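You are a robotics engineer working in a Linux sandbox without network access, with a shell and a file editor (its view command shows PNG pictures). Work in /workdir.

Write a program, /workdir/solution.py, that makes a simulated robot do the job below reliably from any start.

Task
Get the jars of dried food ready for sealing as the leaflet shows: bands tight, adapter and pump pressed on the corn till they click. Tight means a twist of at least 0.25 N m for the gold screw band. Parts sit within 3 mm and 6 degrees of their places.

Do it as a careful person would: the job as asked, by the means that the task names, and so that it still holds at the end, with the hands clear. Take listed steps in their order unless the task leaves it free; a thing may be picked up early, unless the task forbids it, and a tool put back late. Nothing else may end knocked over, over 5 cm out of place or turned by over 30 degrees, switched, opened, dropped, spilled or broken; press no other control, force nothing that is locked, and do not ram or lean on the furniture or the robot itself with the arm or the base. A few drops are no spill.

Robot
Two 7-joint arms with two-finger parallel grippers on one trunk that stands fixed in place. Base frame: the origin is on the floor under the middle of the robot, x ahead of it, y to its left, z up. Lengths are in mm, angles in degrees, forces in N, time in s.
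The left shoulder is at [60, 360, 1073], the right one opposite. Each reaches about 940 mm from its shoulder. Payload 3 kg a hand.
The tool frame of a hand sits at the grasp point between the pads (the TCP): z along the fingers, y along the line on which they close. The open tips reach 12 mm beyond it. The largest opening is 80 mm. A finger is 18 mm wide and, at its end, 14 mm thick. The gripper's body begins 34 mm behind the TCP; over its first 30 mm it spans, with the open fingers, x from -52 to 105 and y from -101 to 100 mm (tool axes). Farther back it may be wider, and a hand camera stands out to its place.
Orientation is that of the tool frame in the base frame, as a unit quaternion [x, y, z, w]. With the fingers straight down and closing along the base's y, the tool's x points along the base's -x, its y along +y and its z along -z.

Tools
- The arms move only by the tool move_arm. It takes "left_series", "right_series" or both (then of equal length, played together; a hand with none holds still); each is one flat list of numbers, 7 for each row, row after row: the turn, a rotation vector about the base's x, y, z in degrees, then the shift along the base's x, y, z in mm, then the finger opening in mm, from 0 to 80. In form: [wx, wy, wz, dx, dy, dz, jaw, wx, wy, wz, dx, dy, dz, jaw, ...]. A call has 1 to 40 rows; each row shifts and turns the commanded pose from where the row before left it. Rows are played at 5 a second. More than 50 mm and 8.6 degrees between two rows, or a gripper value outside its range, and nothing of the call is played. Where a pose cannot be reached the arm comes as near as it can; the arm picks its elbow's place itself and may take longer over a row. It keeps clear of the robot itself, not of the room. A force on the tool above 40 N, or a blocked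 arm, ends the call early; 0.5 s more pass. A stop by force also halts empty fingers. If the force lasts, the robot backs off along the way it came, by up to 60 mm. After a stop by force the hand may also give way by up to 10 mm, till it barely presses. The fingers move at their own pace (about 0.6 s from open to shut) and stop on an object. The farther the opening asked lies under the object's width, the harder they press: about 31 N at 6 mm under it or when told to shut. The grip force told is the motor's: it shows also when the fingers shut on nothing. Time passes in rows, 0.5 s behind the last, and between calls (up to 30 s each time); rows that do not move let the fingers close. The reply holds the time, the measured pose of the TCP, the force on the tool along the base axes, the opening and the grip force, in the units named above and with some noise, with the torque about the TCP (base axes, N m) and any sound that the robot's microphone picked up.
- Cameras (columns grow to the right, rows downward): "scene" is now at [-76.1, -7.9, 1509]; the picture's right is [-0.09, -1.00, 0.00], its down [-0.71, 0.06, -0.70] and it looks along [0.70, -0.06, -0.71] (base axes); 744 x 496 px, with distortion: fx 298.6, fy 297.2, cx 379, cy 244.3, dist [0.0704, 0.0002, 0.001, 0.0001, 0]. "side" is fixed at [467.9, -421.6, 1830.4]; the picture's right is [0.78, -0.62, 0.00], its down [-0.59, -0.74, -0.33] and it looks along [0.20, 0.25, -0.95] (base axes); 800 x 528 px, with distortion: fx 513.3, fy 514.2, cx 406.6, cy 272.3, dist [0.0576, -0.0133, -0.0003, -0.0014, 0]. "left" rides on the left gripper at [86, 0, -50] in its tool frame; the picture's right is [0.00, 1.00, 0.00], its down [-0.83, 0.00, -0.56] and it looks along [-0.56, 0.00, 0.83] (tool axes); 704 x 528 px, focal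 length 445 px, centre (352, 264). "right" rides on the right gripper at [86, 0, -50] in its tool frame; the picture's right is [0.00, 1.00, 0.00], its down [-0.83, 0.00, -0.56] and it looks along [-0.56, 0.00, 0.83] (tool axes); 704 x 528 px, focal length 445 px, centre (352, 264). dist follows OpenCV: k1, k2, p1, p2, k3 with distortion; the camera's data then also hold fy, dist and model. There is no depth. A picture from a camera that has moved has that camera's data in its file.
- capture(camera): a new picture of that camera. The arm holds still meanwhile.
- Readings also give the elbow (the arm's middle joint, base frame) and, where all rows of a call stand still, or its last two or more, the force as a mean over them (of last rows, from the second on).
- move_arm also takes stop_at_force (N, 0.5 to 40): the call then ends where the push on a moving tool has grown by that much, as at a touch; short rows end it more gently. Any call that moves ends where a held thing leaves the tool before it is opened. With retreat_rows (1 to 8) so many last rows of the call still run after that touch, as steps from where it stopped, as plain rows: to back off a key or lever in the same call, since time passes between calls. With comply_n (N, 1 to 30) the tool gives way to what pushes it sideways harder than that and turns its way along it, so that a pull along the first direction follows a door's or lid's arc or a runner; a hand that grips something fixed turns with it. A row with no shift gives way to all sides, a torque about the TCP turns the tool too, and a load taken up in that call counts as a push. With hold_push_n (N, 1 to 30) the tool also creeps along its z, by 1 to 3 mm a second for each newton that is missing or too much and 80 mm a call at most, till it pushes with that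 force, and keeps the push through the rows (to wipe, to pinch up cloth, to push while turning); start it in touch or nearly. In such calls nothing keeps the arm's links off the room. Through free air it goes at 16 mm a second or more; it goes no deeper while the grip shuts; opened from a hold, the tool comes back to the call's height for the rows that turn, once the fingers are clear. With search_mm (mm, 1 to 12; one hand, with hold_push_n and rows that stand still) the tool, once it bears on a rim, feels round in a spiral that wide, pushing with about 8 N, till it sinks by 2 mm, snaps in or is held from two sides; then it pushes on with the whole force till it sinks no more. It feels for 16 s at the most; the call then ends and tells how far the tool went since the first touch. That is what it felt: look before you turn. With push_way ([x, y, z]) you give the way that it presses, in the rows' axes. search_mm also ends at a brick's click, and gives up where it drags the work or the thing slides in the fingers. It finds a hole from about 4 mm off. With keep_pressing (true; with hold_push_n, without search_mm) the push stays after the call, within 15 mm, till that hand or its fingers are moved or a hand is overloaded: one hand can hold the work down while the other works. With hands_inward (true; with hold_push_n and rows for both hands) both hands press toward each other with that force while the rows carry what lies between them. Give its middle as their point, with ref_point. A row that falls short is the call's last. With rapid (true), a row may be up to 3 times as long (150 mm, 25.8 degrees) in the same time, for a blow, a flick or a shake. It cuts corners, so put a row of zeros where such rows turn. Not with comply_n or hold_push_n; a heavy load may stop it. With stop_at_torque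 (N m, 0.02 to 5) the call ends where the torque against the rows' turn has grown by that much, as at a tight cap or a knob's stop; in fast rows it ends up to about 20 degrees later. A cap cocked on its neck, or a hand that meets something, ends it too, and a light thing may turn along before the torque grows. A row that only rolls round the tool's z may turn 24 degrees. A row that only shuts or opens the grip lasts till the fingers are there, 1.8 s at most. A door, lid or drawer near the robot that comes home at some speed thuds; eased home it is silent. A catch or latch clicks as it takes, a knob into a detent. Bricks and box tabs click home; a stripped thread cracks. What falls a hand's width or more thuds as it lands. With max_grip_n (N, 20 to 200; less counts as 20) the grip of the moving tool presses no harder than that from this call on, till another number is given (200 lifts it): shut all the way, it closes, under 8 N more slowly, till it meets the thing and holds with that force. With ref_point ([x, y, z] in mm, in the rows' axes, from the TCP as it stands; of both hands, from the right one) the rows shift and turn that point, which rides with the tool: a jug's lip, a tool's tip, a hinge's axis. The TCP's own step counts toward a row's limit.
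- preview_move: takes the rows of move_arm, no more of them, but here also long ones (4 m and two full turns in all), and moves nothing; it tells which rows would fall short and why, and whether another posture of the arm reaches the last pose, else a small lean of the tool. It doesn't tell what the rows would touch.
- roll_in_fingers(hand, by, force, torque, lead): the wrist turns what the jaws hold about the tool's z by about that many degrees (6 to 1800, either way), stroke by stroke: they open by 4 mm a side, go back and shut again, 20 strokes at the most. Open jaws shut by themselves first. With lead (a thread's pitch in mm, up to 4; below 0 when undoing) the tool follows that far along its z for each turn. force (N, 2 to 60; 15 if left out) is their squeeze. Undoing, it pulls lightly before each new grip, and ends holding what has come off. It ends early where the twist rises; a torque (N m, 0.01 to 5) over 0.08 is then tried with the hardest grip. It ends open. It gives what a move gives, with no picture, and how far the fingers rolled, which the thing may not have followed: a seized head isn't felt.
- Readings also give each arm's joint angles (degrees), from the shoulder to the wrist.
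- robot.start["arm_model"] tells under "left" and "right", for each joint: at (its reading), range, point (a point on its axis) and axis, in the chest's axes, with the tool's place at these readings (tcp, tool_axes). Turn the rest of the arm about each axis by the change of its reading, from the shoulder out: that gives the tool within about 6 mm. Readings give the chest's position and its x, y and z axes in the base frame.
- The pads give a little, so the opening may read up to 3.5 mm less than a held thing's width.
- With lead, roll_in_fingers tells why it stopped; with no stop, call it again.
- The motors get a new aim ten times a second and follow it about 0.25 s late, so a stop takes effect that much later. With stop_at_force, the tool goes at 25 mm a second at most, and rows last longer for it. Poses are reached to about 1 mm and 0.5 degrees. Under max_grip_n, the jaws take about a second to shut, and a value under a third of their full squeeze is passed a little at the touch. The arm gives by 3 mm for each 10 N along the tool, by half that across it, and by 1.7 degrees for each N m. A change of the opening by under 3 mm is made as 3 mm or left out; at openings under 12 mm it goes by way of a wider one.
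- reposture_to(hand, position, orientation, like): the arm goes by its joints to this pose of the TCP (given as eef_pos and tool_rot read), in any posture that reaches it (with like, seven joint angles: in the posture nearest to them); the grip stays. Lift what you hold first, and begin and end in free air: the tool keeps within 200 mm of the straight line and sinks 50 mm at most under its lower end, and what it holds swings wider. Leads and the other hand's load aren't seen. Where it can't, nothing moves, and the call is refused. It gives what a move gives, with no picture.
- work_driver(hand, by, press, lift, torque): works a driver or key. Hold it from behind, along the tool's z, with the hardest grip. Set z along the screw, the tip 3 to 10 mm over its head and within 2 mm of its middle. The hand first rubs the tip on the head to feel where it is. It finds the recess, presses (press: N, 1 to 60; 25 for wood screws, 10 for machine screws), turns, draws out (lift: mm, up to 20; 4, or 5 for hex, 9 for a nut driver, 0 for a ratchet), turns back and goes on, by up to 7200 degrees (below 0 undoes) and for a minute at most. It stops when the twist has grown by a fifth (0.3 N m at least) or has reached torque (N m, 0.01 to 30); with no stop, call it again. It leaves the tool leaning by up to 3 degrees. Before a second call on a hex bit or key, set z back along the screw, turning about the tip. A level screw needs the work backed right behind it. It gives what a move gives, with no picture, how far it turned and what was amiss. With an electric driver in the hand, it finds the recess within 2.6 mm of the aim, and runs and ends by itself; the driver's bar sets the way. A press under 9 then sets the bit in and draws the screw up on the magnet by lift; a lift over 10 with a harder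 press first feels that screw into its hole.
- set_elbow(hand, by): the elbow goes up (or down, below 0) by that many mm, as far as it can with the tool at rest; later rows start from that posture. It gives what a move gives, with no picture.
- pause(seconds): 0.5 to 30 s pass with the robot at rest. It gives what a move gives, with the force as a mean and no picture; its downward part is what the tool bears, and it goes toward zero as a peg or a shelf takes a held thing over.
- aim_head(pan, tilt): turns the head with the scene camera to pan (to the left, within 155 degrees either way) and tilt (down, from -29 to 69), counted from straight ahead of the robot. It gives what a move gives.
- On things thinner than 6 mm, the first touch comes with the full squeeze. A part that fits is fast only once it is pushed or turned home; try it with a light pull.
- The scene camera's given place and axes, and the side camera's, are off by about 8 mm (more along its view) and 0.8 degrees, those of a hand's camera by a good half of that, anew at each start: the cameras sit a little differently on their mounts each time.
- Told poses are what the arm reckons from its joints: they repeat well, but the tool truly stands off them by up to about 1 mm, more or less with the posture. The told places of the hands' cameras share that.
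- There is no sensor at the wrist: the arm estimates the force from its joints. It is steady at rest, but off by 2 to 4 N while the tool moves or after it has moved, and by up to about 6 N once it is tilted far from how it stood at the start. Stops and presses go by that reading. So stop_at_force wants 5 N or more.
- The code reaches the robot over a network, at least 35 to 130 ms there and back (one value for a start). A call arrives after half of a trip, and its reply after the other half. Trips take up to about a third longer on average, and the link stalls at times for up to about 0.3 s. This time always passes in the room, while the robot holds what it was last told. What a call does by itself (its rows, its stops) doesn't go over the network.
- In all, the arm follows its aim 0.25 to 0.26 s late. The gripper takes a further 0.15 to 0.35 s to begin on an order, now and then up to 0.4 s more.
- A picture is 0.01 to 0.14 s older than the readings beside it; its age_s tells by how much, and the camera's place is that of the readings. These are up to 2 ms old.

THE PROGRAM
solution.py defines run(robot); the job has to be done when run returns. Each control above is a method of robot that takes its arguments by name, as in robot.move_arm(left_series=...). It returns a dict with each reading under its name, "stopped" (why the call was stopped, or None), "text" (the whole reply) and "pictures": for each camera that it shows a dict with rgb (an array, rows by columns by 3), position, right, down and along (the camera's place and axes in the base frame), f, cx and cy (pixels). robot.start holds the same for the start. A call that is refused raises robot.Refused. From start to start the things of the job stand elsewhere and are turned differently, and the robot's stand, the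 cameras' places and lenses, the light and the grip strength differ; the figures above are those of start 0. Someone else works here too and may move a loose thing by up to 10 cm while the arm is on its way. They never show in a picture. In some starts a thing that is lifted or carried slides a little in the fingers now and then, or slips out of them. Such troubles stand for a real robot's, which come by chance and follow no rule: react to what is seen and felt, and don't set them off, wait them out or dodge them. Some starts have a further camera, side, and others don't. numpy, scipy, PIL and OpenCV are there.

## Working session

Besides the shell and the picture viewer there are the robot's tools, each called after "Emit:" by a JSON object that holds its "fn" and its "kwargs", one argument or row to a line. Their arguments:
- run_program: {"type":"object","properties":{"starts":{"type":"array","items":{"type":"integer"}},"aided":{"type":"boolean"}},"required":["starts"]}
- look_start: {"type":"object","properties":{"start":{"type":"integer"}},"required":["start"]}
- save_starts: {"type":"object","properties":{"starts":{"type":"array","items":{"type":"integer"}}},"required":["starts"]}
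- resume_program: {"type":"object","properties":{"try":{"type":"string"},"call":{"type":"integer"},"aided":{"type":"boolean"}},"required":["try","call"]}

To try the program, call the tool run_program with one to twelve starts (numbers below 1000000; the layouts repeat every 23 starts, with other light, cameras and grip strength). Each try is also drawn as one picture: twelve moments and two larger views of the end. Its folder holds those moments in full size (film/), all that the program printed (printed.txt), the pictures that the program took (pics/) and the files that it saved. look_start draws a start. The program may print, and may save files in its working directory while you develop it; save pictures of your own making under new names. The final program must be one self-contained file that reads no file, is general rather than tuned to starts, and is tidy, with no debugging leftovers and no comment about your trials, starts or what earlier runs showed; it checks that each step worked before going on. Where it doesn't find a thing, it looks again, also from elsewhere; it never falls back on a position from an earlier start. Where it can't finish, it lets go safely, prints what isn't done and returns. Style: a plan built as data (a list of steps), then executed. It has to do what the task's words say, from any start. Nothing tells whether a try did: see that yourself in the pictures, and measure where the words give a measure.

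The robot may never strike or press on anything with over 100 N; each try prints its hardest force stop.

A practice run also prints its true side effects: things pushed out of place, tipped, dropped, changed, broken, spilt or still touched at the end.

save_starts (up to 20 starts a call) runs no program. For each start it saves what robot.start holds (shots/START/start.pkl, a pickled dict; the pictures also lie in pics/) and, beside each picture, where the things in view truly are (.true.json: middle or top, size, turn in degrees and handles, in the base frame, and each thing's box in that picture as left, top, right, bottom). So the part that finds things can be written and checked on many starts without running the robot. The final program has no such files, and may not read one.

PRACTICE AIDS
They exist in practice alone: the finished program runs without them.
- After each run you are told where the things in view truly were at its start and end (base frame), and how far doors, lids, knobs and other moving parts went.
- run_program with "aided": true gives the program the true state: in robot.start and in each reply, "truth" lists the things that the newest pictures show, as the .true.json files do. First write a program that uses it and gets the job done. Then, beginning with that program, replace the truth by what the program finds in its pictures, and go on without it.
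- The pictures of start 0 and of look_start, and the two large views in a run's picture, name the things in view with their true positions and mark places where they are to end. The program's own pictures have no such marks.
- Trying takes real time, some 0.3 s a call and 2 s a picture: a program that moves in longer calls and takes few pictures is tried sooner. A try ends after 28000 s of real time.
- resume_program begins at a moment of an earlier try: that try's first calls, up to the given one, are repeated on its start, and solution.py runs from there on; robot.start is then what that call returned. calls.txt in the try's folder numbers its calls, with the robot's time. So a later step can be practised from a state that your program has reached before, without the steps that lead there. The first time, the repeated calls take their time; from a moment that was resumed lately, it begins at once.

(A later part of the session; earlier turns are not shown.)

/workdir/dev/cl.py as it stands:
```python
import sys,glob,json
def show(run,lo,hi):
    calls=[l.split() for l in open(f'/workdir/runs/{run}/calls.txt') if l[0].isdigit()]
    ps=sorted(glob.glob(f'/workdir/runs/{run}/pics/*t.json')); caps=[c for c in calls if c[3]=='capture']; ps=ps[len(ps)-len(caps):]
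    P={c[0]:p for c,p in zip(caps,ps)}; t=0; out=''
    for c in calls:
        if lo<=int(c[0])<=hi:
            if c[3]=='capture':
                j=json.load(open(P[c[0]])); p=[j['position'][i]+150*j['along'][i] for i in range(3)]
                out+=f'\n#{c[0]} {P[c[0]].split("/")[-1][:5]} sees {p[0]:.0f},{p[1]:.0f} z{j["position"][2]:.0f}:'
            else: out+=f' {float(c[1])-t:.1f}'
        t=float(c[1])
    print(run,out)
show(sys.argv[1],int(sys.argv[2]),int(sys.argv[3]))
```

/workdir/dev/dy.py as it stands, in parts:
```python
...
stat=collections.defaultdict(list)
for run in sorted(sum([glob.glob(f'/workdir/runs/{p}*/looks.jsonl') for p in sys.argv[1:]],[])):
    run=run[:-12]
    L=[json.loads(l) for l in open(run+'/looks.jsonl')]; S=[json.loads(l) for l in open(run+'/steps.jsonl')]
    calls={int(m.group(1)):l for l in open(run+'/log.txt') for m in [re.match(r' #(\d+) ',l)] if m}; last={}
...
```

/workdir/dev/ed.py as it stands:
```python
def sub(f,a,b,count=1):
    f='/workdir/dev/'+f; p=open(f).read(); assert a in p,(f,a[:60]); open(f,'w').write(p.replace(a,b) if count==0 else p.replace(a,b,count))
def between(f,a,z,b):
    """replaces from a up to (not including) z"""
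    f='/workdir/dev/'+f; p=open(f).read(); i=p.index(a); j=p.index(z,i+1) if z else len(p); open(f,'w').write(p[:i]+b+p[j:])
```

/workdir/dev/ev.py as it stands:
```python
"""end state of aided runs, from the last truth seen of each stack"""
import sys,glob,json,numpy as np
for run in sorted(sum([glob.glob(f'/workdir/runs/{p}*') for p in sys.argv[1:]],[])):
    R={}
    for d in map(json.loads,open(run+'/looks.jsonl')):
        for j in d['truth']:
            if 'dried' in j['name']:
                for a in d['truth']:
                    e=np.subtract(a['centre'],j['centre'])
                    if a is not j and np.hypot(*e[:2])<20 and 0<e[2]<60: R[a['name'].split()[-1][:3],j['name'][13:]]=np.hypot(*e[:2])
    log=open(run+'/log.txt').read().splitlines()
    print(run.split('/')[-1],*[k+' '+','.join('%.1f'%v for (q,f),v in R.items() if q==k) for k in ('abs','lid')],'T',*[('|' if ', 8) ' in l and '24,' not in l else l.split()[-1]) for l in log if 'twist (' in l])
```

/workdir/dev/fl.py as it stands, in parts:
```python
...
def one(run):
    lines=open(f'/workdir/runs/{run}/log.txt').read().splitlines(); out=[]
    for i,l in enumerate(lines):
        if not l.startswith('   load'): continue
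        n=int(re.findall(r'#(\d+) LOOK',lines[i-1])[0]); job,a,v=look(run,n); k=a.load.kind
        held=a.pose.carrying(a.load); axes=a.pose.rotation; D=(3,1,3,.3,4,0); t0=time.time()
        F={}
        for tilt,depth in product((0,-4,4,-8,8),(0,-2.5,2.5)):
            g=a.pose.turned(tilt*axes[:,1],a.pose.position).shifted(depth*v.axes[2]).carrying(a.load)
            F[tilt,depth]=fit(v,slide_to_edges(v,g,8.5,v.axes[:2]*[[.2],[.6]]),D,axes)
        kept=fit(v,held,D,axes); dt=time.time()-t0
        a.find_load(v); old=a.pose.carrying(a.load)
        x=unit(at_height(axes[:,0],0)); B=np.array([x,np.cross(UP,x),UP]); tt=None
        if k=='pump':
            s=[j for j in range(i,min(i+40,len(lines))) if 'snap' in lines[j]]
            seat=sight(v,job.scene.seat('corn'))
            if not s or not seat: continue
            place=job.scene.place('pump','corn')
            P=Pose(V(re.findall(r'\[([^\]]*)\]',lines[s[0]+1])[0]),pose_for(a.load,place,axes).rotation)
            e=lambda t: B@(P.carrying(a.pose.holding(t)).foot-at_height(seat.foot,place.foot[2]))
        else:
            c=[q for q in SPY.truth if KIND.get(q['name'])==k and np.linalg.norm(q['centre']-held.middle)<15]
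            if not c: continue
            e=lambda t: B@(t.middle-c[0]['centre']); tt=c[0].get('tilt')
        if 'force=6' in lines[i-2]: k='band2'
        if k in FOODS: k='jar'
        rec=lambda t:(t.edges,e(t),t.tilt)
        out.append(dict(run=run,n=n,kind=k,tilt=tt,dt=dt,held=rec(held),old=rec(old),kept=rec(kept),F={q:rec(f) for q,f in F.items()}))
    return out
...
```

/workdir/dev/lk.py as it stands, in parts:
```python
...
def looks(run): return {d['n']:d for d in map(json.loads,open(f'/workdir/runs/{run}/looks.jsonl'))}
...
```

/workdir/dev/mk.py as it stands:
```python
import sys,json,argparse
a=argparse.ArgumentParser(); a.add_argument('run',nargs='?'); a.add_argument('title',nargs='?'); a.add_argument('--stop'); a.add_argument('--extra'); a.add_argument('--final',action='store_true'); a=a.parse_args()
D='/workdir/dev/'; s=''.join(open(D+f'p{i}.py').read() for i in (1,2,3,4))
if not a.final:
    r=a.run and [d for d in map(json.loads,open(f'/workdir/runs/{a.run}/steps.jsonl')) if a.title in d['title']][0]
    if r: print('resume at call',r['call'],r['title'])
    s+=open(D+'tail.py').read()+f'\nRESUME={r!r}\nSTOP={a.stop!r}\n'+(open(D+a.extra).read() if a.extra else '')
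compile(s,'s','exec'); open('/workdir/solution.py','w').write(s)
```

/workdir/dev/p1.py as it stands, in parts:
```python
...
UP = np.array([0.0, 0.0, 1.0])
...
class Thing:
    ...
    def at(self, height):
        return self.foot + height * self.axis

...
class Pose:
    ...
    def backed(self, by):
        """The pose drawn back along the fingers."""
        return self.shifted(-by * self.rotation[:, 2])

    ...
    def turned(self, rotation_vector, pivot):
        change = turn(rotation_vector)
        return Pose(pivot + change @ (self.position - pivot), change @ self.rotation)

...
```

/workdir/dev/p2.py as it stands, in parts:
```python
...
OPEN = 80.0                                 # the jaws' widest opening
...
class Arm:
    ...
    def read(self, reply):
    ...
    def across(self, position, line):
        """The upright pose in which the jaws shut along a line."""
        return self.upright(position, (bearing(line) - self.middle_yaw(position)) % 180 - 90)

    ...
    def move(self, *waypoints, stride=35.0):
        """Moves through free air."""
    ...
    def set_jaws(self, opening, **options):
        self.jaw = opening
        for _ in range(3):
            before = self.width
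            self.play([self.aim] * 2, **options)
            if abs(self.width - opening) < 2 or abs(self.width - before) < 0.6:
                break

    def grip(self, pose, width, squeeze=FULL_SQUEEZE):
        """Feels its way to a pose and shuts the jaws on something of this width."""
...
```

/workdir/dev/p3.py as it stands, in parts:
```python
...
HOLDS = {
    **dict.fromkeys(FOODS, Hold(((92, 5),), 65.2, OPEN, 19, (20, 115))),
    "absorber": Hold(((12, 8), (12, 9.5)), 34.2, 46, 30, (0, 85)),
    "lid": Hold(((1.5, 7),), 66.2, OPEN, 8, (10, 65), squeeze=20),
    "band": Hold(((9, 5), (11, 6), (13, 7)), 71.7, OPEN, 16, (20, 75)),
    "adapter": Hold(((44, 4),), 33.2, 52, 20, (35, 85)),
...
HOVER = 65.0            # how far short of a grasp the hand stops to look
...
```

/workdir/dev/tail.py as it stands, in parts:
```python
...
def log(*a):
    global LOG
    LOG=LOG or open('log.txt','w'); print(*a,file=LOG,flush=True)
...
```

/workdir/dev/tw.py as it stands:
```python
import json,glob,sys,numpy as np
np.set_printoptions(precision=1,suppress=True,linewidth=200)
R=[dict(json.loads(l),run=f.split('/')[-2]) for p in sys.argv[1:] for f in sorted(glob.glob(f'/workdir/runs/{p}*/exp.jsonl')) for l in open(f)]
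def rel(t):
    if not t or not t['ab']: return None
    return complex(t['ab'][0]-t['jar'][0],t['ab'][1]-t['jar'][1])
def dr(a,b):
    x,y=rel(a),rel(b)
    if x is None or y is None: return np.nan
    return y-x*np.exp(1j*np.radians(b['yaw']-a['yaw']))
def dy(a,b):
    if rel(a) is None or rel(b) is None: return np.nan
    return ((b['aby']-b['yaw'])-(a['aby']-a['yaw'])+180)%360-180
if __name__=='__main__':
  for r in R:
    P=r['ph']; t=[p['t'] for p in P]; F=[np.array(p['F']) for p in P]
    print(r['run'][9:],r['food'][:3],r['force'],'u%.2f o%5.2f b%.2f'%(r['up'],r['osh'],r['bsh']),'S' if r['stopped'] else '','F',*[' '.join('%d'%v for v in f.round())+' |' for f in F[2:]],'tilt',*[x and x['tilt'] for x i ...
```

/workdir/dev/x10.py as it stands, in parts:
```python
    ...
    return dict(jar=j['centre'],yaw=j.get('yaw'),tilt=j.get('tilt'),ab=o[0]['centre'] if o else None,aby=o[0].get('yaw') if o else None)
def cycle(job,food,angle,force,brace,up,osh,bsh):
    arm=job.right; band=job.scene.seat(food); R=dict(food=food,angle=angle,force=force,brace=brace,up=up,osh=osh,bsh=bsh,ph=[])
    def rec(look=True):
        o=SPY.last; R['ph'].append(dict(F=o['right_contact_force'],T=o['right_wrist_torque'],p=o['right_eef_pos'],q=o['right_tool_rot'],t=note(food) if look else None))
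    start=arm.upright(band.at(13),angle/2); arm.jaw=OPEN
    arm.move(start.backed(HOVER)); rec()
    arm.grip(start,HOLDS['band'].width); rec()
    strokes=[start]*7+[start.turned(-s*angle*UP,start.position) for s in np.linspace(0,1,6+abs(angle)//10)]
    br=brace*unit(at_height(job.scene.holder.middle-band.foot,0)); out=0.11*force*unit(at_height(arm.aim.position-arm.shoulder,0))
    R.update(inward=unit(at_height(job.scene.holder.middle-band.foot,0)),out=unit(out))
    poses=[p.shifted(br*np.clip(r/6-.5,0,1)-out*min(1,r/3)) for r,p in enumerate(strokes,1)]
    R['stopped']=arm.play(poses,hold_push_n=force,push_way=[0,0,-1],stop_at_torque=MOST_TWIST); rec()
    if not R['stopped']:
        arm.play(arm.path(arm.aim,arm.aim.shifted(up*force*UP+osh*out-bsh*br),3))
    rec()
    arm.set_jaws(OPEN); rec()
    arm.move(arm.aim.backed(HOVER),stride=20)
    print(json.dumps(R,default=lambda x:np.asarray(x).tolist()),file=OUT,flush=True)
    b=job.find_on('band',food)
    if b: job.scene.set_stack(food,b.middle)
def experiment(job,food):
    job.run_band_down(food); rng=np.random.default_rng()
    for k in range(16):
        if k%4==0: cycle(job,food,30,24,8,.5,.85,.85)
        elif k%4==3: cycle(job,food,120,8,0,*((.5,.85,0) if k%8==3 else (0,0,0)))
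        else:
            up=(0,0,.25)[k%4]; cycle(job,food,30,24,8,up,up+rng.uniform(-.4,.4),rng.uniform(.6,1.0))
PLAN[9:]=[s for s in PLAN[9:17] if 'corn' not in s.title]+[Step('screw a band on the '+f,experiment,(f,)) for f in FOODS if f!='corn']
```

```bash
cd /workdir/dev; ls ../runs/064_start127/pics | tail -8; cat > sv.py <<'EOF'
import sys,glob,cv2,numpy as np
rows=[np.hstack([cv2.resize(cv2.imread(p)[150:380,200:504],None,fx=2,fy=2,interpolation=cv2.INTER_CUBIC) for p in sorted(glob.glob(f'/workdir/runs/{r}*/pics/*right.png'))[-2:]]) for r in sys.argv[1:]]
cv2.imwrite('a.png',np.vstack(rows))
EOF
python sv.py 064
```

```text
318_right.json
318_right.png
319_scene.json
319_scene.png
323_right.json
323_right.png
325_right.json
325_right.png
```

View /workdir/dev/a.png

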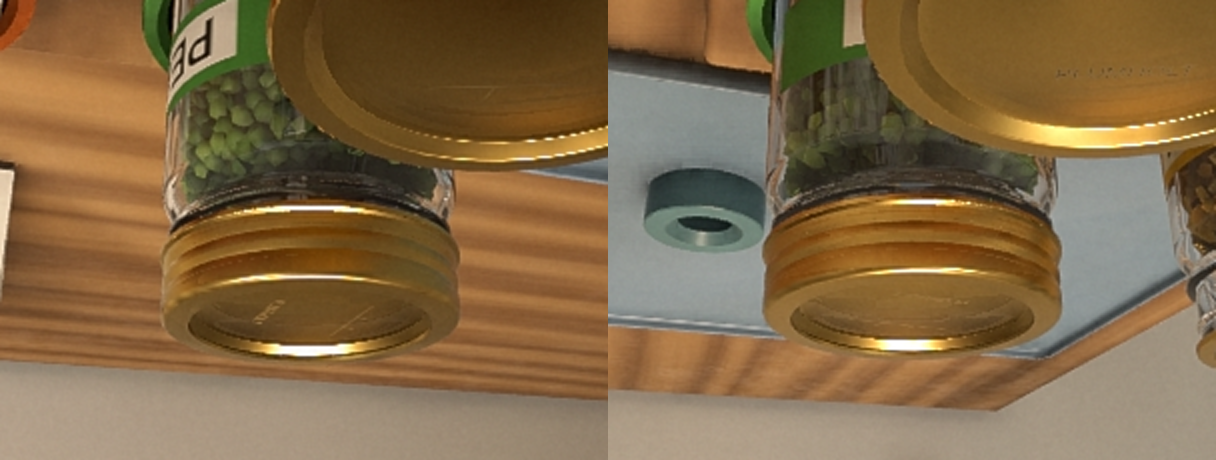

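```bash
cd /workdir/dev; cat > t.py <<'EOF'
import json,numpy as np,sys
for run in ('063_start125','063_start0','063_start5','063_start127'):
    L=[json.loads(l) for l in open(f'/workdir/runs/{run}/looks.jsonl')]; o=[]
    for d in L:
        j=[t for t in d['truth'] if t['name'].endswith('peas')]
        if not j: continue
        j=j[0]
        for a in d['truth']:
            e=np.array(a['centre'])-j['centre']
            if 'absorber' in a['name'] and np.hypot(*e[:2])<20 and e[2]<40: o.append((d['n'],complex(*e[:2])*np.exp(-1j*np.radians(j['yaw']))))
    print(run,*['%d:%.1f,%.1f'%(o[i][0],np.mean([x[1] for x in o[i:i+12]]).real,np.mean([x[1] for x in o[i:i+12]]).imag) for i in range(12,len(o),12)])
EOF
python t.py; grep -A16 "^ #543 " ../runs/063_start125/log.txt | grep -v LOOK | cut -c1-130; python ev.py 041 042 043 045 046 048 050 056 | cut -c1-150 | tail -50
```

```text
063_start125 184:0.1,-0.1 239:0.9,-0.5 301:1.1,-0.4 380:1.3,-0.5 433:0.9,-0.6 534:1.4,1.0 589:1.6,1.0
063_start0 181:1.4,0.3 235:0.3,-0.7 283:-0.0,-2.3 352:-0.1,-2.5 438:-0.1,-0.9 523:0.0,0.0 574:-0.1,-0.0 624:0.0,0.0 672:0.0,0.0
063_start5 216:0.0,0.0 269:0.9,0.1 343:1.0,-0.2 393:0.9,-0.2 441:0.8,0.3
063_start127 184:0.0,-0.1 247:-0.1,0.0 295:-0.9,-0.3 343:-0.9,0.3
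   band band [593.2 -84.7 851.5] tilt 0.0@48 e0.77 c0.11 err [-0.8  0.3 -0.5]
 #544 1183s r move10 [593.4 -84.  920.9] F [ 0 -1 -1] Tz 0.13 w 79.9 j3 8 ey -288 
 #545 1187s r move15 stop_at_force=8 [593.4 -84.8 856.9] F [ 0 -1 -1] Tz 0.19 w 79.9 j3 8 ey -278 
 #546 1189s r move2 max_grip_n=200 [593.2 -85.1 857.1] F [ 0 -1 -1] Tz 0.19 w 71.1 j3 8 ey -278 
 #547 1190s r move2 max_grip_n=200 [593.2 -85.  857.1] F [ 0 -1 -1] Tz 0.19 w 71.1 j3 8 ey -278 
 #548 1196s r move25 hold_push_n=8 stop_at_torque=0.75 [592.7 -84.7 857.2] F [ 0 -2  8] Tz 0.29 w 71.0 j3 -12 ey -236 
 #549 1197s r move2 [593.1 -84.7 857.3] F [-1 -3  1] Tz 0.05 w 71.0 j3 -12 ey -237 
 #550 1199s r move2 [592.7 -84.2 857.5] F [1 0 0] Tz 0.14 w 79.9 j3 -11 ey -238 
 #551 1200s r move4 [592.6 -83.4 922.2] F [ 0  0 -1] Tz 0.00 w 79.9 j3 -12 ey -257 
   band band [593.4 -85.4 851.5] tilt 0.0@21 e0.75 c0.11 err [-0.6 -0.4 -0.5]
 #553 1204s r move10 [594.1 -85.8 921.2] F [0 0 0] Tz 0.12 w 79.9 j3 0 ey -274 
 #554 1207s r move15 stop_at_force=8 [593.4 -86.1 857. ] F [0 0 0] Tz 0.19 w 79.9 j3 -1 ey -258 
 #555 1209s r move2 max_grip_n=200 [593.1 -86.  857.2] F [ 0 -2  3] Tz 0.10 w 71.5 j3 -1 ey -258 
 #556 1210s r move2 max_grip_n=200 [593.1 -86.1 857.2] F [ 0 -2  3] Tz 0.11 w 71.5 j3 -1 ey -258 
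 #557 1217s r move16 hold_push_n=24 stop_at_torque=0.75 [591.9 -86.5 856.7] F [-17   4  25] Tz 0.68 w 72.0 j3 -5 ey -252 
041_start11 abs 1.0,0.0,1.0,1.4 lid 0.0,1.4,0.0,0.0 T | 0.50 | 0.40 | 0.42
041_start12 abs 0.0,1.0,0.0,0.0 lid 1.0,0.0,0.0,1.0 T | 0.44 | 0.39 | 0.45
041_start13 abs 0.0,2.0,0.0,1.0 lid 0.0,0.0,0.0,1.4 T | 0.43 | 0.45 | 0.54
041_start14 abs 1.0,1.4,1.4,0.0 lid 0.0,1.0,0.0,0.0 T | 0.29 0.41 | 0.43 | 0.56
041_start15 abs 0.0,1.0,1.0,1.0 lid 1.0,0.0,0.0,1.0 T | 0.56 | 0.52 | 0.57
041_start16 abs 1.0,0.0,1.0,0.0 lid 1.4,0.0,0.0,0.0 T | 0.51 | 0.73 | 0.51
042_start12 abs 1.0,0.0,1.0,1.0 lid 0.0,1.0,1.0,0.0 T | 0.30 0.29 0.39 | 0.45 | 0.39
042_start17 abs 1.0,1.0,1.0,0.0 lid 0.0,0.0,0.0,0.0 T | 0.39 | 0.35 | 0.57
042_start18 abs 0.0,1.0,0.0,0.0 lid 0.0,0.0,0.0,1.0 T | 0.23 0.61 | 0.49 | 0.37
042_start19 abs 1.0,0.0,0.0,0.0 lid 0.0,0.0,0.0,0.0 T | 0.47 | 0.45 | | 0.55
042_start21 abs 5.7,1.0,1.0,1.0 lid 0.0,1.0,0.0,0.0 T
043_start17 abs 0.0,0.0,0.0,0.0 lid 0.0,1.0,0.0,0.0 T | 0.42 | 0.48 | 0.41
043_start18 abs 1.0,1.0,1.0,0.0 lid 0.0,0.0,0.0,0.0 T | 0.57 | 0.57 | 0.57
043_start20 abs 2.0,1.0,1.4,1.0 lid 1.0,1.0,0.0,0.0 T | 0.43 | 0.49 | 0.64
043_start21 abs 0.0,0.0,1.0,1.4 lid 0.0,1.0,0.0,0.0 T | 0.53 | 0.35 0.48 | 0.42
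043_start4 abs 0.0,2.0,0.0,1.0 lid 0.0,1.4,0.0,0.0 T | 0.24 0.55 | 0.28 0.56 | 0.44
043_start8 abs 1.0,0.0,1.0,1.0 lid 1.4,1.4,0.0,1.0 T
045_start12 abs 0.0,1.0,0.0,0.0 lid 0.0,0.0,0.0,1.0 T | 0.58 | 0.71 | 0.69
045_start17 abs 0.0,1.0,0.0,1.0 lid 0.0,0.0,0.0,0.0 T | 0.33 0.55 | 0.55 | 0.41
045_start18 abs 0.0,1.4,1.0,1.0 lid 0.0,0.0,0.0,0.0 T | 0.56 | 0.47 | 0.61
046_start23 abs 0.0,0.0,2.0,0.0 lid 1.0,1.0,0.0,0.0 T | 0.52 | 0.75 | 0.69
046_start24 abs 0.0,1.0,0.0,0.0 lid 1.0,1.0,1.0,0.0 T | 0.55 | 0.41 | 0.65
046_start25 abs 1.0,1.0,1.0,0.0 lid 0.0,0.0,0.0,1.0 T | 0.47 | 0.50 | 0.38
046_start26 abs 1.4,1.0,0.0,0.0 lid 0.0,0.0,0.0,0.0 T | 0.87 | 0.84 | 0.42
046_start27 abs 0.0,1.4,1.4,0.0 lid 1.0,0.0,1.0,0.0 T | 0.44 | 0.38 | 0.54
046_start28 abs 1.0,1.0,0.0,1.4 lid 0.0,1.0,1.0,0.0 T | 0.54 | 0.43 | 0.56
048_start29 abs 1.0,1.4,1.0,0.0 lid 0.0,1.0,0.0,0.0 T | 0.62 | 0.44 | 0.36
048_start30 abs 1.0,0.0,1.4 lid  T
048_start31 abs 1.4,2.2,1.0,1.4 lid 1.0,1.0,0.0,0.0 T | 0.70 | 0.45 | 0.48
048_start32 abs 1.0,4.1,1.0,1.0 lid 0.0,0.0,0.0,1.0 T | 0.56 | 0.50 | 0.54
048_start33 abs 1.0,1.0,1.4,1.0 lid 0.0,0.0,0.0,0.0 T | 0.58 | 0.48 | 0.36
048_start43 abs 1.0,0.0,1.0,1.0 lid 0.0,0.0,1.0,0.0 T | 0.63 | 0.58 | 0.43
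048_start44 abs 0.0,0.0,1.0,1.0 lid 1.0,0.0,0.0,0.0 T | 0.67 | | 0.46 | 0.71
048_start45 abs 1.4,0.0,1.0,3.6 lid 1.0,0.0,0.0,6.3 T
050_start30 abs 1.0,1.4,0.0,1.0 lid 0.0,1.0,0.0,0.0 T | 0.41 | 0.48 | 0.39
050_start34 abs 1.0,1.0,0.0,0.0 lid 0.0,1.0,0.0,0.0 T | 0.48 | 0.57 | 0.31 0.37
050_start36 abs 1.0,1.0,1.0,1.4 lid 0.0,0.0,1.0,1.0 T | 0.57 | 0.35 | 0.59
050_start37 abs 1.0,0.0,1.0,2.0 lid 0.0,1.0,0.0,0.0 T | 0.38 | 0.48 | 0.42
050_start38 abs 1.4,1.0,0.0,1.0 lid 0.0,0.0,0.0,0.0 T | 0.54 | 0.48 | 0.34 0.45
050_start39 abs 0.0,1.0,1.0,0.0 lid 0.0,0.0,0.0,0.0 T | 0.54 | 0.28 0.45 | 0.67
050_start42 abs 0.0,0.0,1.4,0.0 lid 0.0,0.0,1.0,0.0 T | 0.57 | 0.66 | 0.50
050_start45 abs 1.0,1.4,1.0,1.4 lid 0.0,1.4,1.0,0.0 T | 0.54 | 0.53 | 0.56
056_start40 abs 1.0,2.0,1.0,1.0 lid 1.0,0.0,0.0,1.0 T | 0.48 | 0.58 | 0.51
056_start41 abs 1.4,1.0,0.0,2.0 lid 1.0,0.0,0.0,0.0 T | 0.55 | 0.42 | 0.53
056_start49 abs 0.0,2.2,2.0,0.0 lid 0.0,1.0,0.0,1.0 T | 0.67 | 0.56 | 0.50
056_start50 abs 1.0,0.0,0.0,1.4 lid 0.0,0.0,1.0,0.0 T | 0.49 | 0.54 | 0.56
056_start53 abs 1.0,0.0,2.0,1.0 lid 1.0,0.0,1.0,0.0 T | 0.50 | 0.44 | 0.61
056_start54 abs 0.0,2.0,1.0,0.0 lid 0.0,1.0,0.0,0.0 T | 0.55 | 0.63 | 0.35
056_start65 abs 1.4,1.0,1.0,0.0 lid 1.0,1.0,0.0,1.0 T | 0.65 | 0.48 | 0.49
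056_start66 abs 1.0,2.0,1.0,1.4 lid 1.0,1.0,1.0,0.0 T | 0.45 | 0.43 | 0.36
```

```bash
cd /workdir/dev; cat > t.py <<'EOF'
import sys; sys.argv=['','063']
from tw import *
for run in sorted({r['run'] for r in R}):
  for f in (24,8):
    v=[dr(r['ph'][0]['t'],r['ph'][-1]['t'])/complex(*r['inward'][:2]) for r in R if r['run']==run and r['force']==f and r['food']=='peas']
    if v: print(run,f,len(v),'mean along brace %.2f across %.2f'%(np.mean(v).real,np.mean(v).imag),' '.join('%.1f'%x.real for x in v))
import json,re
# after-band change in the dev runs: offset just after the band step vs at the end
out=[]
for run in sorted(sum([glob.glob(f'/workdir/runs/{p}*/looks.jsonl') for p in '041 042 043 045 046 048 050 056'.split()],[])):
    L=[json.loads(l) for l in open(run)]; S=[json.loads(l) for l in open(run[:-12]+'/steps.jsonl')]
    for s,n in zip(S,S[1:]):
        if 'screw' in s['title']:
            k=s['title'].split()[-1]; o=[]
            for d in L:
                j=[t for t in d['truth'] if t['name'].endswith(k)]
                if d['n']>n['call'] and j:
                    o+=[complex(*np.subtract(a['centre'],j[0]['centre'])[:2]) for a in d['truth'] if 'absorber' in a['name'] and np.hypot(*np.subtract(a['centre'],j[0]['centre'])[:2])<20]; tl=j[0]['tilt']
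            if o: out.append((round(abs(o[-1]-o[0]),1),tl))
import collections; print(collections.Counter(out))
EOF
python t.py; ls ../runs/057_start127/film | head -20
```

```text
063_start0 24 17 mean along brace -0.18 across 0.12 0.4 0.2 0.2 -1.2 -0.2 0.1 0.1 -0.5 -0.8 0.2 0.0 -0.2 -0.1 -0.2 -1.4 0.6 0.0
063_start0 8 5 mean along brace 0.15 across -0.24 -0.2 -0.8 0.8 0.9 0.0
063_start125 24 25 mean along brace 0.02 across 0.12 -0.7 -0.4 0.3 -0.3 -0.2 0.5 -0.6 -0.5 0.9 -0.5 -0.3 0.7 0.5 0.9 0.0 -0.4 0.6 -0.3 1.8 -1.5 -0.1 0.4 -0.8 -0.2 0.7
063_start125 8 7 mean along brace 0.27 across -0.27 0.7 -0.9 -0.0 1.7 -0.3 1.2 -0.4
063_start127 24 4 mean along brace 0.14 across 0.50 -0.0 -0.7 1.0 0.3
063_start5 24 7 mean along brace 0.12 across 0.23 0.7 0.0 -0.5 0.2 -0.5 0.2 0.8
063_start5 8 1 mean along brace 0.27 across -0.32 0.3
Counter({(0.0, 0): 132, (1.0, 0): 7})
00_0s.png
01_29s.png
02_80s.png
03_122s.png
04_158s.png
05_200s.png
06_285s.png
07_357s.png
08_445s.png
09_548s.png
10_752s.png
11_876s.png
```

```bash
cd /workdir/dev; python cl.py 057_start125 296 332; cat > peek.py <<'EOF'
import numpy as np
def run(robot):
    T={}; s=robot.start
    print(*[s['right_'+k] for k in ('eef_pos','contact_force','wrist_torque','gripper_width')],s['stopped'],[l for l in s['text'].splitlines() if 'heard' in l])
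    for c in ('right','scene'):
        for t in robot.capture(camera=c).get('truth') or []: T[t['name'],tuple(t['centre'])]=t
    for j in T.values():
        for a in T.values():
            e=np.subtract(a['centre'],j['centre'])
            if 'dried' in j['name'] and 'absorber' in a['name'] and np.hypot(*e[:2])<20: print('OFFSET',j['name'][13:],e[:2],'yaw',j['yaw'],a['yaw'],'tilt',j['tilt'],end='; ')
EOF
cp peek.py ../solution.py
```

```text
057_start125  1.0 1.3 1.0 1.3 1.1 1.0
#302 343_r sees 706,-88 z918: 1.4
#304 345_r sees 703,-92 z926: 1.7 1.5
#307 348_r sees 707,-85 z990: 5.2 3.7 1.9 1.0 8.7 1.0 1.5 1.4
#316 358_r sees 706,-84 z973: 4.8 3.8 2.0 1.0 3.8 1.7 1.8 1.5 1.4 1.1 1.2 1.1 7.0
#330 373_r sees 832,-569 z862: 6.5
#332 375_r sees 670,-179 z1133:
```

Emit:
{"fn": "resume_program", "kwargs": {
  "try": "057_start125",
  "call": 321,
  "aided": true
}}

```text
start 125: the program ran to its end; ended at 648 s after 2 calls; force stops 0; side effects: sealing band0 is still touched; picture: runs/065_start125/film.png
truly, at the start (base frame, mm): jar holder middle [765.0, -158.0, 758.0], turned -89.0 degrees; jar of dried corn middle [643.0, 39.0, 793.0], turned -88.0 degrees; oxygen absorber middle [594.0, 263.0, 752.0], turned -60.0 degrees; gold jar lid middle [634.0, -361.0, 758.0], turned -93.0 degrees; jar of dried peas middle [639.0, 139.0, 793.0], turned -88.0 degrees; oxygen absorber middle [694.0, 247.0, 752.0], turned -88.0 degrees; gold jar lid middle [629.0, -461.0, 758.0], turned -93.0 degrees; jar of dried carrots middle [747.0, 44.0, 793.0], turned -88.0 degrees; oxygen absorber middle [781.0, 276.0, 752.0], turned -103.0 degrees; gold jar lid middle [738.0, -366.0, 758.0], turned -93.0 degrees; jar of dried beets middle [743.0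, 144.0, 793.0], turned -88.0 degrees; oxygen absorber middle [869.0, 187.0, 752.0], turned -59.0 degrees; gold jar lid middle [733.0, -466.0, 758.0], turned -93.0 degrees; gold screw band middle [624.0, -560.0, 753.0], turned -93.0 degrees; gold screw band middle [728.0, -566.0, 753.0], turned -93.0 degrees; gold screw band middle [832.0, -571.0, 753.0], turned -93.0 degrees
truly, at the end (base frame, mm): jar holder middle [647.0, -143.0, 758.0], turned -90.0 degrees; jar of dried corn middle [594.0, -201.0, 808.0], turned -77.0 degrees; gold jar lid middle [708.0, -201.0, 857.0], turned -93.0 degrees; jar of dried peas middle [593.0, -86.0, 808.0], turned -154.0 degrees; gold jar lid middle [594.0, -201.0, 857.0], turned -73.0 degrees; jar of dried carrots middle [706.0, -86.0, 808.0], turned 176.0 degrees; gold jar lid middle [706.0, -86.0, 857.0], turned -165.0 degrees; jar of dried beets middle [707.0, -201.0, 808.0], turned 122.0 degrees; gold jar lid middle [593.0, -86.0, 857.0], turned -109.0 degrees; gold screw band middle [706.0, -86.0, 852.0], turned -25.0 degrees; gold screw band middle [593.0, -86.0, 852.0], turned -46.0 degrees; gold screw band middle [832.0, -571.0, 753.0], turned -93.0 degrees; teal jar adapter middle [855.0, -408.0, 769.0], turned 41.0 degrees; cordless vacuum pump middle [901.0, 108.0, 795.0], turned -28.0 degrees; pump cradle middle [849.0, 98.0, 753.0], turned -88.0 degrees; filled jar tray middle [743.0, 144.0, 745.0], turned -88.0 degrees
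[702.4, -90.5, 851.7] [0.8, -1.8, 24.8] [0.44, 0.78, 0.6] 70.7 None []
```

```bash
cd /workdir/dev; cat > t.py <<'EOF'
import glob,re,json,numpy as np
np.set_printoptions(precision=1,suppress=True,linewidth=200)
V=[]
for f in sorted(sum([glob.glob(f'/workdir/runs/{p}*/log.txt') for p in '041 042 043 045 046 048 050 056'.split()],[])):
    L=[l for l in open(f) if l.startswith(' #') and 'LOOK' not in l]
    g=lambda l:[np.array(x.split(),float) for x in re.findall(r'\[([^\]]*)\]',l)[:2]]+[float(re.search(r' w (\S+)',l).group(1))]
    for i,l in enumerate(L):
        if 'hold_push_n=24' in l and 'row ' not in l:
            a,b,c=g(L[i-1]),g(l),g(L[i+1]); V.append([np.hypot(*b[1][:2]),np.hypot(*(b[0]-a[0])[:2]),(b[0]-a[0])[2],np.hypot(*c[1][:2]),c[1][2],np.hypot(a[0][0]-60,a[0][1]+360)])
V=np.array(V); print(len(V)); print(np.percentile(V,[0,5,15,50,85,95,100],axis=0))
for lo,hi in((0,600),(600,660),(660,720),(720,900)): m=(V[:,5]>lo)&(V[:,5]<=hi); print(lo,m.sum(),V[m].mean(0))
import sys; sys.argv=['','063']
from tw import *
for r in [r for r in R if r['force']==24 and not r['stopped']][::4]:
    P=r['ph']; print(r['run'][9:],r['food'][:3],np.array(r['inward'][:2]),np.array(r['out'][:2]),'tcp-jar',np.subtract(P[1]['p'],P[1]['t']['jar']),np.subtract(P[2]['p'],P[2]['t']['jar']),'F',P[2]['F'],'T',P[2]['T'])
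EOF
python t.py
```

```text
144
[[  4.1   0.5  -4.9   0.   -4.  553.5]
 [  6.1   0.9  -4.3   1.   -1.  581.3]
 [  8.1   1.5  -3.5   2.    1.4 637.2]
 [ 10.4   2.9  -2.3   3.2   7.  706.5]
 [ 13.4   4.5  -0.6   5.7  10.5 777.1]
 [ 15.2   5.6  -0.    7.   12.  785.8]
 [ 23.1   6.2   1.5   8.9  14.  787.2]]
0 15 [ 13.3   3.9  -1.1   2.8  -0.2 575.8]
600 20 [ 12.3   2.7  -2.5   2.8   2.6 642.6]
660 42 [ 10.8   2.3  -1.9   2.9   5.5 686.7]
720 67 [  9.3   3.4  -2.4   4.3   9.3 756.3]
0 pea [0.7 0.7] [0.9 0.3] tcp-jar [ 0.1 -0.7 48.6] [ 2.3  1.6 43.7] F [-10.3, -4.9, 24.2] T [-0.28, 0.2, 0.49]
0 pea [0.7 0.7] [0.9 0.3] tcp-jar [ 0.4 -0.4 49.3] [ 2.6  1.5 45.2] F [-9.4, -5.4, 24.6] T [-0.15, 0.09, 0.57]
0 pea [0.7 0.7] [0.9 0.3] tcp-jar [-0.2 -0.9 48.3] [ 2.2  1.6 45.9] F [-8.0, -5.1, 22.5] T [-0.06, 0.09, 0.58]
0 pea [0.7 0.7] [0.9 0.3] tcp-jar [ 0.3  0.2 48.2] [ 3.5  1.8 42.8] F [-9.1, -5.8, 25.5] T [-0.16, 0.03, 0.5]
0 car [ 0.7 -0.7] [0.9 0.5] tcp-jar [ 0.  -0.9 49. ] [ 0.5 -1.4 45.6] F [-15.9, 6.5, 26.0] T [0.06, 0.2, 0.55]
125 pea [ 0.7 -0.7] [0.9 0.5] tcp-jar [-0.7 -0.7 47.7] [-0.4 -0.9 44.5] F [-11.5, 8.0, 22.4] T [0.17, 0.39, 0.54]
125 pea [ 0.7 -0.7] [0.9 0.5] tcp-jar [-0.6 -0.3 47.9] [-0.8 -1.  44.3] F [-12.4, 6.0, 24.7] T [0.33, 0.59, 0.72]
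125 pea [ 0.7 -0.7] [0.9 0.5] tcp-jar [-0.7 -0.2 48.4] [-0.6 -2.3 42.7] F [-16.7, 1.6, 24.9] T [0.23, 0.61, 0.67]
125 pea [ 0.7 -0.7] [0.9 0.5] tcp-jar [-0.4  0.1 48.1] [-0.5 -1.1 44.2] F [-12.9, 4.4, 22.7] T [0.0, 0.41, 0.59]
125 pea [ 0.7 -0.7] [0.9 0.5] tcp-jar [ 0.   1.2 47.4] [-0.5 -0.4 44.4] F [-12.6, 5.3, 23.9] T [0.12, 0.42, 0.69]
125 pea [ 0.7 -0.7] [0.9 0.5] tcp-jar [-0.4  0.4 48.5] [-0.5 -0.9 43.8] F [-13.7, 3.8, 23.4] T [0.14, 0.32, 0.68]
127 pea [-0.7 -0.7] [0.9 0.4] tcp-jar [ 0.2 -0.1 48.5] [-1.4 -0.5 47. ] F [8.6, 8.5, 22.1] T [-0.07, 0.05, 0.41]
5 pea [ 0.6 -0.8] [0.8 0.6] tcp-jar [-0.2  0.5 48.5] [-0.7 -0.2 45.2] F [-4.8, 7.5, 24.6] T [-0.32, -0.09, 0.54]
```

```bash
cd /workdir/dev; python - <<'EOF'
from ed import *
sub('x10.py',"def cycle(job,food,angle,force,brace,up,osh,bsh):","def cycle(job,food,angle,force,brace,mode,up=.5,osh=.85,bsh=.85):")
sub('x10.py',"R=dict(food=food,","R=dict(mode=mode,food=food,")
sub('x10.py',"    arm.move(start.backed(HOVER)); rec()\n    arm.grip(start,HOLDS['band'].width); rec()","    if mode: start=arm.across(band.at(13),job.scene.holder.middle-band.foot).turned(angle/2*UP,band.at(13))\n    arm.move(start.backed(HOVER)); rec(False)\n    arm.grip(start,HOLDS['band'].width); rec()")
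sub('x10.py',"    rec()\n    arm.set_jaws(OPEN)","    rec(False)\n    arm.set_jaws(OPEN)")
s=open('x10.py').read(); a=s.index('    for k in range(16)'); b=s.index('PLAN[9:]')
open('x10.py','w').write(s[:a]+"    for v in [(24,8,1),(20,6,1),(24,8,0),(24,6,1),(24,8,0)]*2: cycle(job,food,30,*v)\n"+s[b:])
EOF
python mk.py --extra x10.py
```

```text
(no output)
```

Emit:
{"fn": "run_program", "kwargs": {
  "starts": [125,127,0,12],
  "aided": true
}}

```text
start 125: the program ran to its end; ended at 1260 s after 692 calls; force stops 0; side effects: none; picture: runs/066_start125/film.png
truly, at the start (base frame, mm): jar holder middle [765.0, -158.0, 758.0], turned -89.0 degrees; jar of dried corn middle [643.0, 39.0, 793.0], turned -88.0 degrees; oxygen absorber middle [594.0, 263.0, 752.0], turned -60.0 degrees; gold jar lid middle [634.0, -361.0, 758.0], turned -93.0 degrees; jar of dried peas middle [639.0, 139.0, 793.0], turned -88.0 degrees; oxygen absorber middle [694.0, 247.0, 752.0], turned -88.0 degrees; gold jar lid middle [629.0, -461.0, 758.0], turned -93.0 degrees; jar of dried carrots middle [747.0, 44.0, 793.0], turned -88.0 degrees; oxygen absorber middle [781.0, 276.0, 752.0], turned -103.0 degrees; gold jar lid middle [738.0, -366.0, 758.0], turned -93.0 degrees; jar of dried beets middle [743.0, 144.0, 793.0], turned -88.0 degrees; oxygen absorber middle [869.0, 187.0, 752.0], turned -59.0 degrees; gold jar lid middle [733.0, -466.0, 758.0], turned -93.0 degrees; gold screw band middle [624.0, -560.0, 753.0], turned -93.0 degrees; gold screw band middle [728.0, -566.0, 753.0], turned -93.0 degrees; gold screw band middle [832.0, -571.0, 753.0], turned -93.0 degrees
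truly, at the end (base frame, mm): jar holder middle [647.0, -143.0, 758.0], turned -90.0 degrees; jar of dried corn middle [593.0, -201.0, 808.0], turned -78.0 degrees; oxygen absorber middle [594.0, 263.0, 752.0], turned -60.0 degrees; gold jar lid middle [634.0, -361.0, 758.0], turned -93.0 degrees; jar of dried peas middle [592.0, -85.0, 808.0], turned -14.0 degrees; gold jar lid middle [708.0, -86.0, 857.0], turned 28.0 degrees; jar of dried carrots middle [708.0, -86.0, 808.0], turned -62.0 degrees; oxygen absorber middle [705.0, -87.0, 835.0], turned 41.0 degrees; gold jar lid middle [707.0, -201.0, 857.0], turned -49.0 degrees; jar of dried beets middle [707.0, -201.0, 808.0], turned -133.0 degrees; oxygen absorber middle [707.0, -201.0, 835.0], turned 14.0 degrees; gold jar lid middle [592.0, -84.0, 857.0], turned 33.0 degrees; gold screw band middle [708.0, -86.0, 852.0], turned 95.0 degrees; gold screw band middle [592.0, -85.0, 852.0], turned 84.0 degrees; gold screw band middle [707.0, -201.0, 852.0], turned 95.0 degrees; teal jar adapter middle [855.0, -408.0, 769.0], turned 41.0 degrees
lay an absorber on the peas: the jaws shut to 0 mm instead of 34 mm
The jars are ready for sealing.

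start 127: the program ran to its end; ended at 1115 s after 652 calls; force stops 0; side effects: none; picture: runs/066_start127/film.png
truly, at the start (base frame, mm): jar holder middle [757.0, -74.0, 758.0], turned -177.0 degrees; jar of dried corn middle [592.0, 140.0, 793.0], turned -91.0 degrees; oxygen absorber middle [568.0, 320.0, 752.0], turned -123.0 degrees; gold jar lid middle [593.0, -268.0, 758.0], turned -91.0 degrees; jar of dried peas middle [593.0, 240.0, 793.0], turned -91.0 degrees; oxygen absorber middle [654.0, 344.0, 752.0], turned -91.0 degrees; gold jar lid middle [590.0, -368.0, 758.0], turned -91.0 degrees; jar of dried carrots middle [696.0, 138.0, 793.0], turned -91.0 degrees; oxygen absorber middle [716.0, 359.0, 752.0], turned -13.0 degrees; gold jar lid middle [697.0, -271.0, 758.0], turned -91.0 degrees; jar of dried beets middle [697.0, 238.0, 793.0], turned -91.0 degrees; oxygen absorber middle [784.0, 254.0, 752.0], turned -96.0 degrees; gold jar lid middle [694.0, -371.0, 758.0], turned -91.0 degrees; gold screw band middle [588.0, -468.0, 753.0], turned -91.0 degrees; gold screw band middle [692.0, -471.0, 753.0], turned -91.0 degrees; gold screw band middle [809.0, -395.0, 753.0], turned -20.0 degrees
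truly, at the end (base frame, mm): jar holder middle [705.0, -61.0, 758.0], turned -178.0 degrees; jar of dried corn middle [646.0, -8.0, 808.0], turned -110.0 degrees; oxygen absorber middle [765.0, -119.0, 835.0], turned 127.0 degrees; gold jar lid middle [593.0, -268.0, 758.0], turned -91.0 degrees; jar of dried peas middle [762.0, -5.0, 808.0], turned -80.0 degrees; oxygen absorber middle [649.0, -124.0, 835.0], turned 151.0 degrees; gold jar lid middle [764.0, -119.0, 857.0], turned 39.0 degrees; jar of dried carrots middle [764.0, -119.0, 808.0], turned 60.0 degrees; oxygen absorber middle [716.0, 359.0, 752.0], turned -13.0 degrees; gold jar lid middle [649.0, -123.0, 857.0], turned -2.0 degrees; jar of dried beets middle [649.0, -123.0, 808.0], turned 0.0 degrees; oxygen absorber middle [761.0, -5.0, 835.0], turned 15.0 degrees; gold jar lid middle [762.0, -5.0, 857.0], turned 100.0 degrees; gold screw band middle [649.0, -123.0, 852.0], turned 154.0 degrees; gold screw band middle [762.0, -5.0, 852.0], turned 172.0 degrees; gold screw band middle [764.0, -119.0, 852.0], turned -105.0 degrees
The jars are ready for sealing.

start 0: the program ran to its end; ended at 1239 s after 680 calls; force stops 0; side effects: none; picture: runs/066_start0/film.png
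truly, at the start (base frame, mm): jar holder middle [724.0, -129.0, 758.0], turned -1.0 degrees; jar of dried corn middle [591.0, 85.0, 793.0], turned -90.0 degrees; oxygen absorber middle [580.0, 290.0, 752.0], turned -90.0 degrees; gold jar lid middle [591.0, -325.0, 758.0], turned -90.0 degrees; jar of dried peas middle [571.0, 185.0, 793.0], turned -165.0 degrees; oxygen absorber middle [668.0, 317.0, 752.0], turned -152.0 degrees; gold jar lid middle [591.0, -425.0, 758.0], turned -90.0 degrees; jar of dried carrots middle [695.0, 85.0, 793.0], turned -90.0 degrees; oxygen absorber middle [770.0, 214.0, 752.0], turned 8.0 degrees; gold jar lid middle [695.0, -325.0, 758.0], turned -90.0 degrees; jar of dried beets middle [695.0, 185.0, 793.0], turned -90.0 degrees; oxygen absorber middle [884.0, 197.0, 748.0], turned -153.0 degrees; gold jar lid middle [695.0, -425.0, 758.0], turned -90.0 degrees; gold screw band middle [591.0, -525.0, 753.0], turned -90.0 degrees; gold screw band middle [695.0, -525.0, 753.0], turned -90.0 degrees; gold screw band middle [801.0, -437.0, 753.0], turned -80.0 degrees
truly, at the end (base frame, mm): jar holder middle [681.0, -111.0, 758.0], turned -3.0 degrees; jar of dried corn middle [736.0, -169.0, 808.0], turned -160.0 degrees; oxygen absorber middle [629.0, -49.0, 835.0], turned 7.0 degrees; gold jar lid middle [591.0, -325.0, 758.0], turned -90.0 degrees; jar of dried peas middle [620.0, -163.0, 808.0], turned -111.0 degrees; oxygen absorber middle [742.0, -54.0, 835.0], turned 2.0 degrees; gold jar lid middle [627.0, -47.0, 857.0], turned 36.0 degrees; jar of dried carrots middle [627.0, -47.0, 808.0], turned 8.0 degrees; oxygen absorber middle [619.0, -165.0, 835.0], turned 96.0 degrees; gold jar lid middle [742.0, -54.0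, 857.0], turned -69.0 degrees; jar of dried beets middle [742.0, -54.0, 808.0], turned -67.0 degrees; oxygen absorber middle [884.0, 197.0, 748.0], turned -153.0 degrees; gold jar lid middle [620.0, -163.0, 857.0], turned 38.0 degrees; gold screw band middle [742.0, -54.0, 852.0], turned 86.0 degrees; gold screw band middle [620.0, -163.0, 852.0], turned 102.0 degrees; gold screw band middle [627.0, -47.0, 852.0], turned 111.0 degrees
stand the corn in the holder: the jaws shut to 0 mm instead of 65 mm
The jars are ready for sealing.

start 12: the program ran to its end; ended at 1142 s after 660 calls; force stops 0; side effects: none; picture: runs/066_start12/film.png
truly, at the start (base frame, mm): jar holder middle [757.0, -74.0, 758.0], turned -177.0 degrees; jar of dried corn middle [592.0, 140.0, 793.0], turned -91.0 degrees; oxygen absorber middle [568.0, 320.0, 752.0], turned -123.0 degrees; gold jar lid middle [593.0, -268.0, 758.0], turned -91.0 degrees; jar of dried peas middle [594.0, 240.0, 793.0], turned -91.0 degrees; oxygen absorber middle [654.0, 344.0, 752.0], turned -91.0 degrees; gold jar lid middle [590.0, -368.0, 758.0], turned -91.0 degrees; jar of dried carrots middle [696.0, 138.0, 793.0], turned -91.0 degrees; oxygen absorber middle [716.0, 359.0, 752.0], turned -13.0 degrees; gold jar lid middle [697.0, -271.0, 758.0], turned -91.0 degrees; jar of dried beets middle [698.0, 238.0, 793.0], turned -91.0 degrees; oxygen absorber middle [784.0, 254.0, 752.0], turned -96.0 degrees; gold jar lid middle [694.0, -371.0, 758.0], turned -91.0 degrees; gold screw band middle [588.0, -468.0, 753.0], turned -91.0 degrees; gold screw band middle [692.0, -471.0, 753.0], turned -91.0 degrees; gold screw band middle [808.0, -396.0, 753.0], turned -20.0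 degrees
truly, at the end (base frame, mm): jar holder middle [706.0, -62.0, 758.0], turned -178.0 degrees; jar of dried corn middle [646.0, -9.0, 808.0], turned -110.0 degrees; oxygen absorber middle [764.0, -121.0, 835.0], turned 122.0 degrees; gold jar lid middle [593.0, -268.0, 758.0], turned -91.0 degrees; jar of dried peas middle [762.0, -7.0, 808.0], turned -83.0 degrees; oxygen absorber middle [649.0, -124.0, 835.0], turned 96.0 degrees; gold jar lid middle [764.0, -122.0, 857.0], turned 30.0 degrees; jar of dried carrots middle [764.0, -121.0, 808.0], turned 53.0 degrees; oxygen absorber middle [716.0, 359.0, 752.0], turned -13.0 degrees; gold jar lid middle [648.0, -124.0, 857.0], turned -44.0 degrees; jar of dried beets middle [648.0, -124.0, 808.0], turned -53.0 degrees; oxygen absorber middle [762.0, -7.0, 835.0], turned 12.0 degrees; gold jar lid middle [762.0, -7.0, 857.0], turned 95.0 degrees; gold screw band middle [648.0, -124.0, 852.0], turned 90.0 degrees; gold screw band middle [762.0, -7.0, 852.0], turned 169.0 degrees; gold screw band middle [764.0, -121.0, 852.0], turned -113.0 degrees
The jars are ready for sealing.
```

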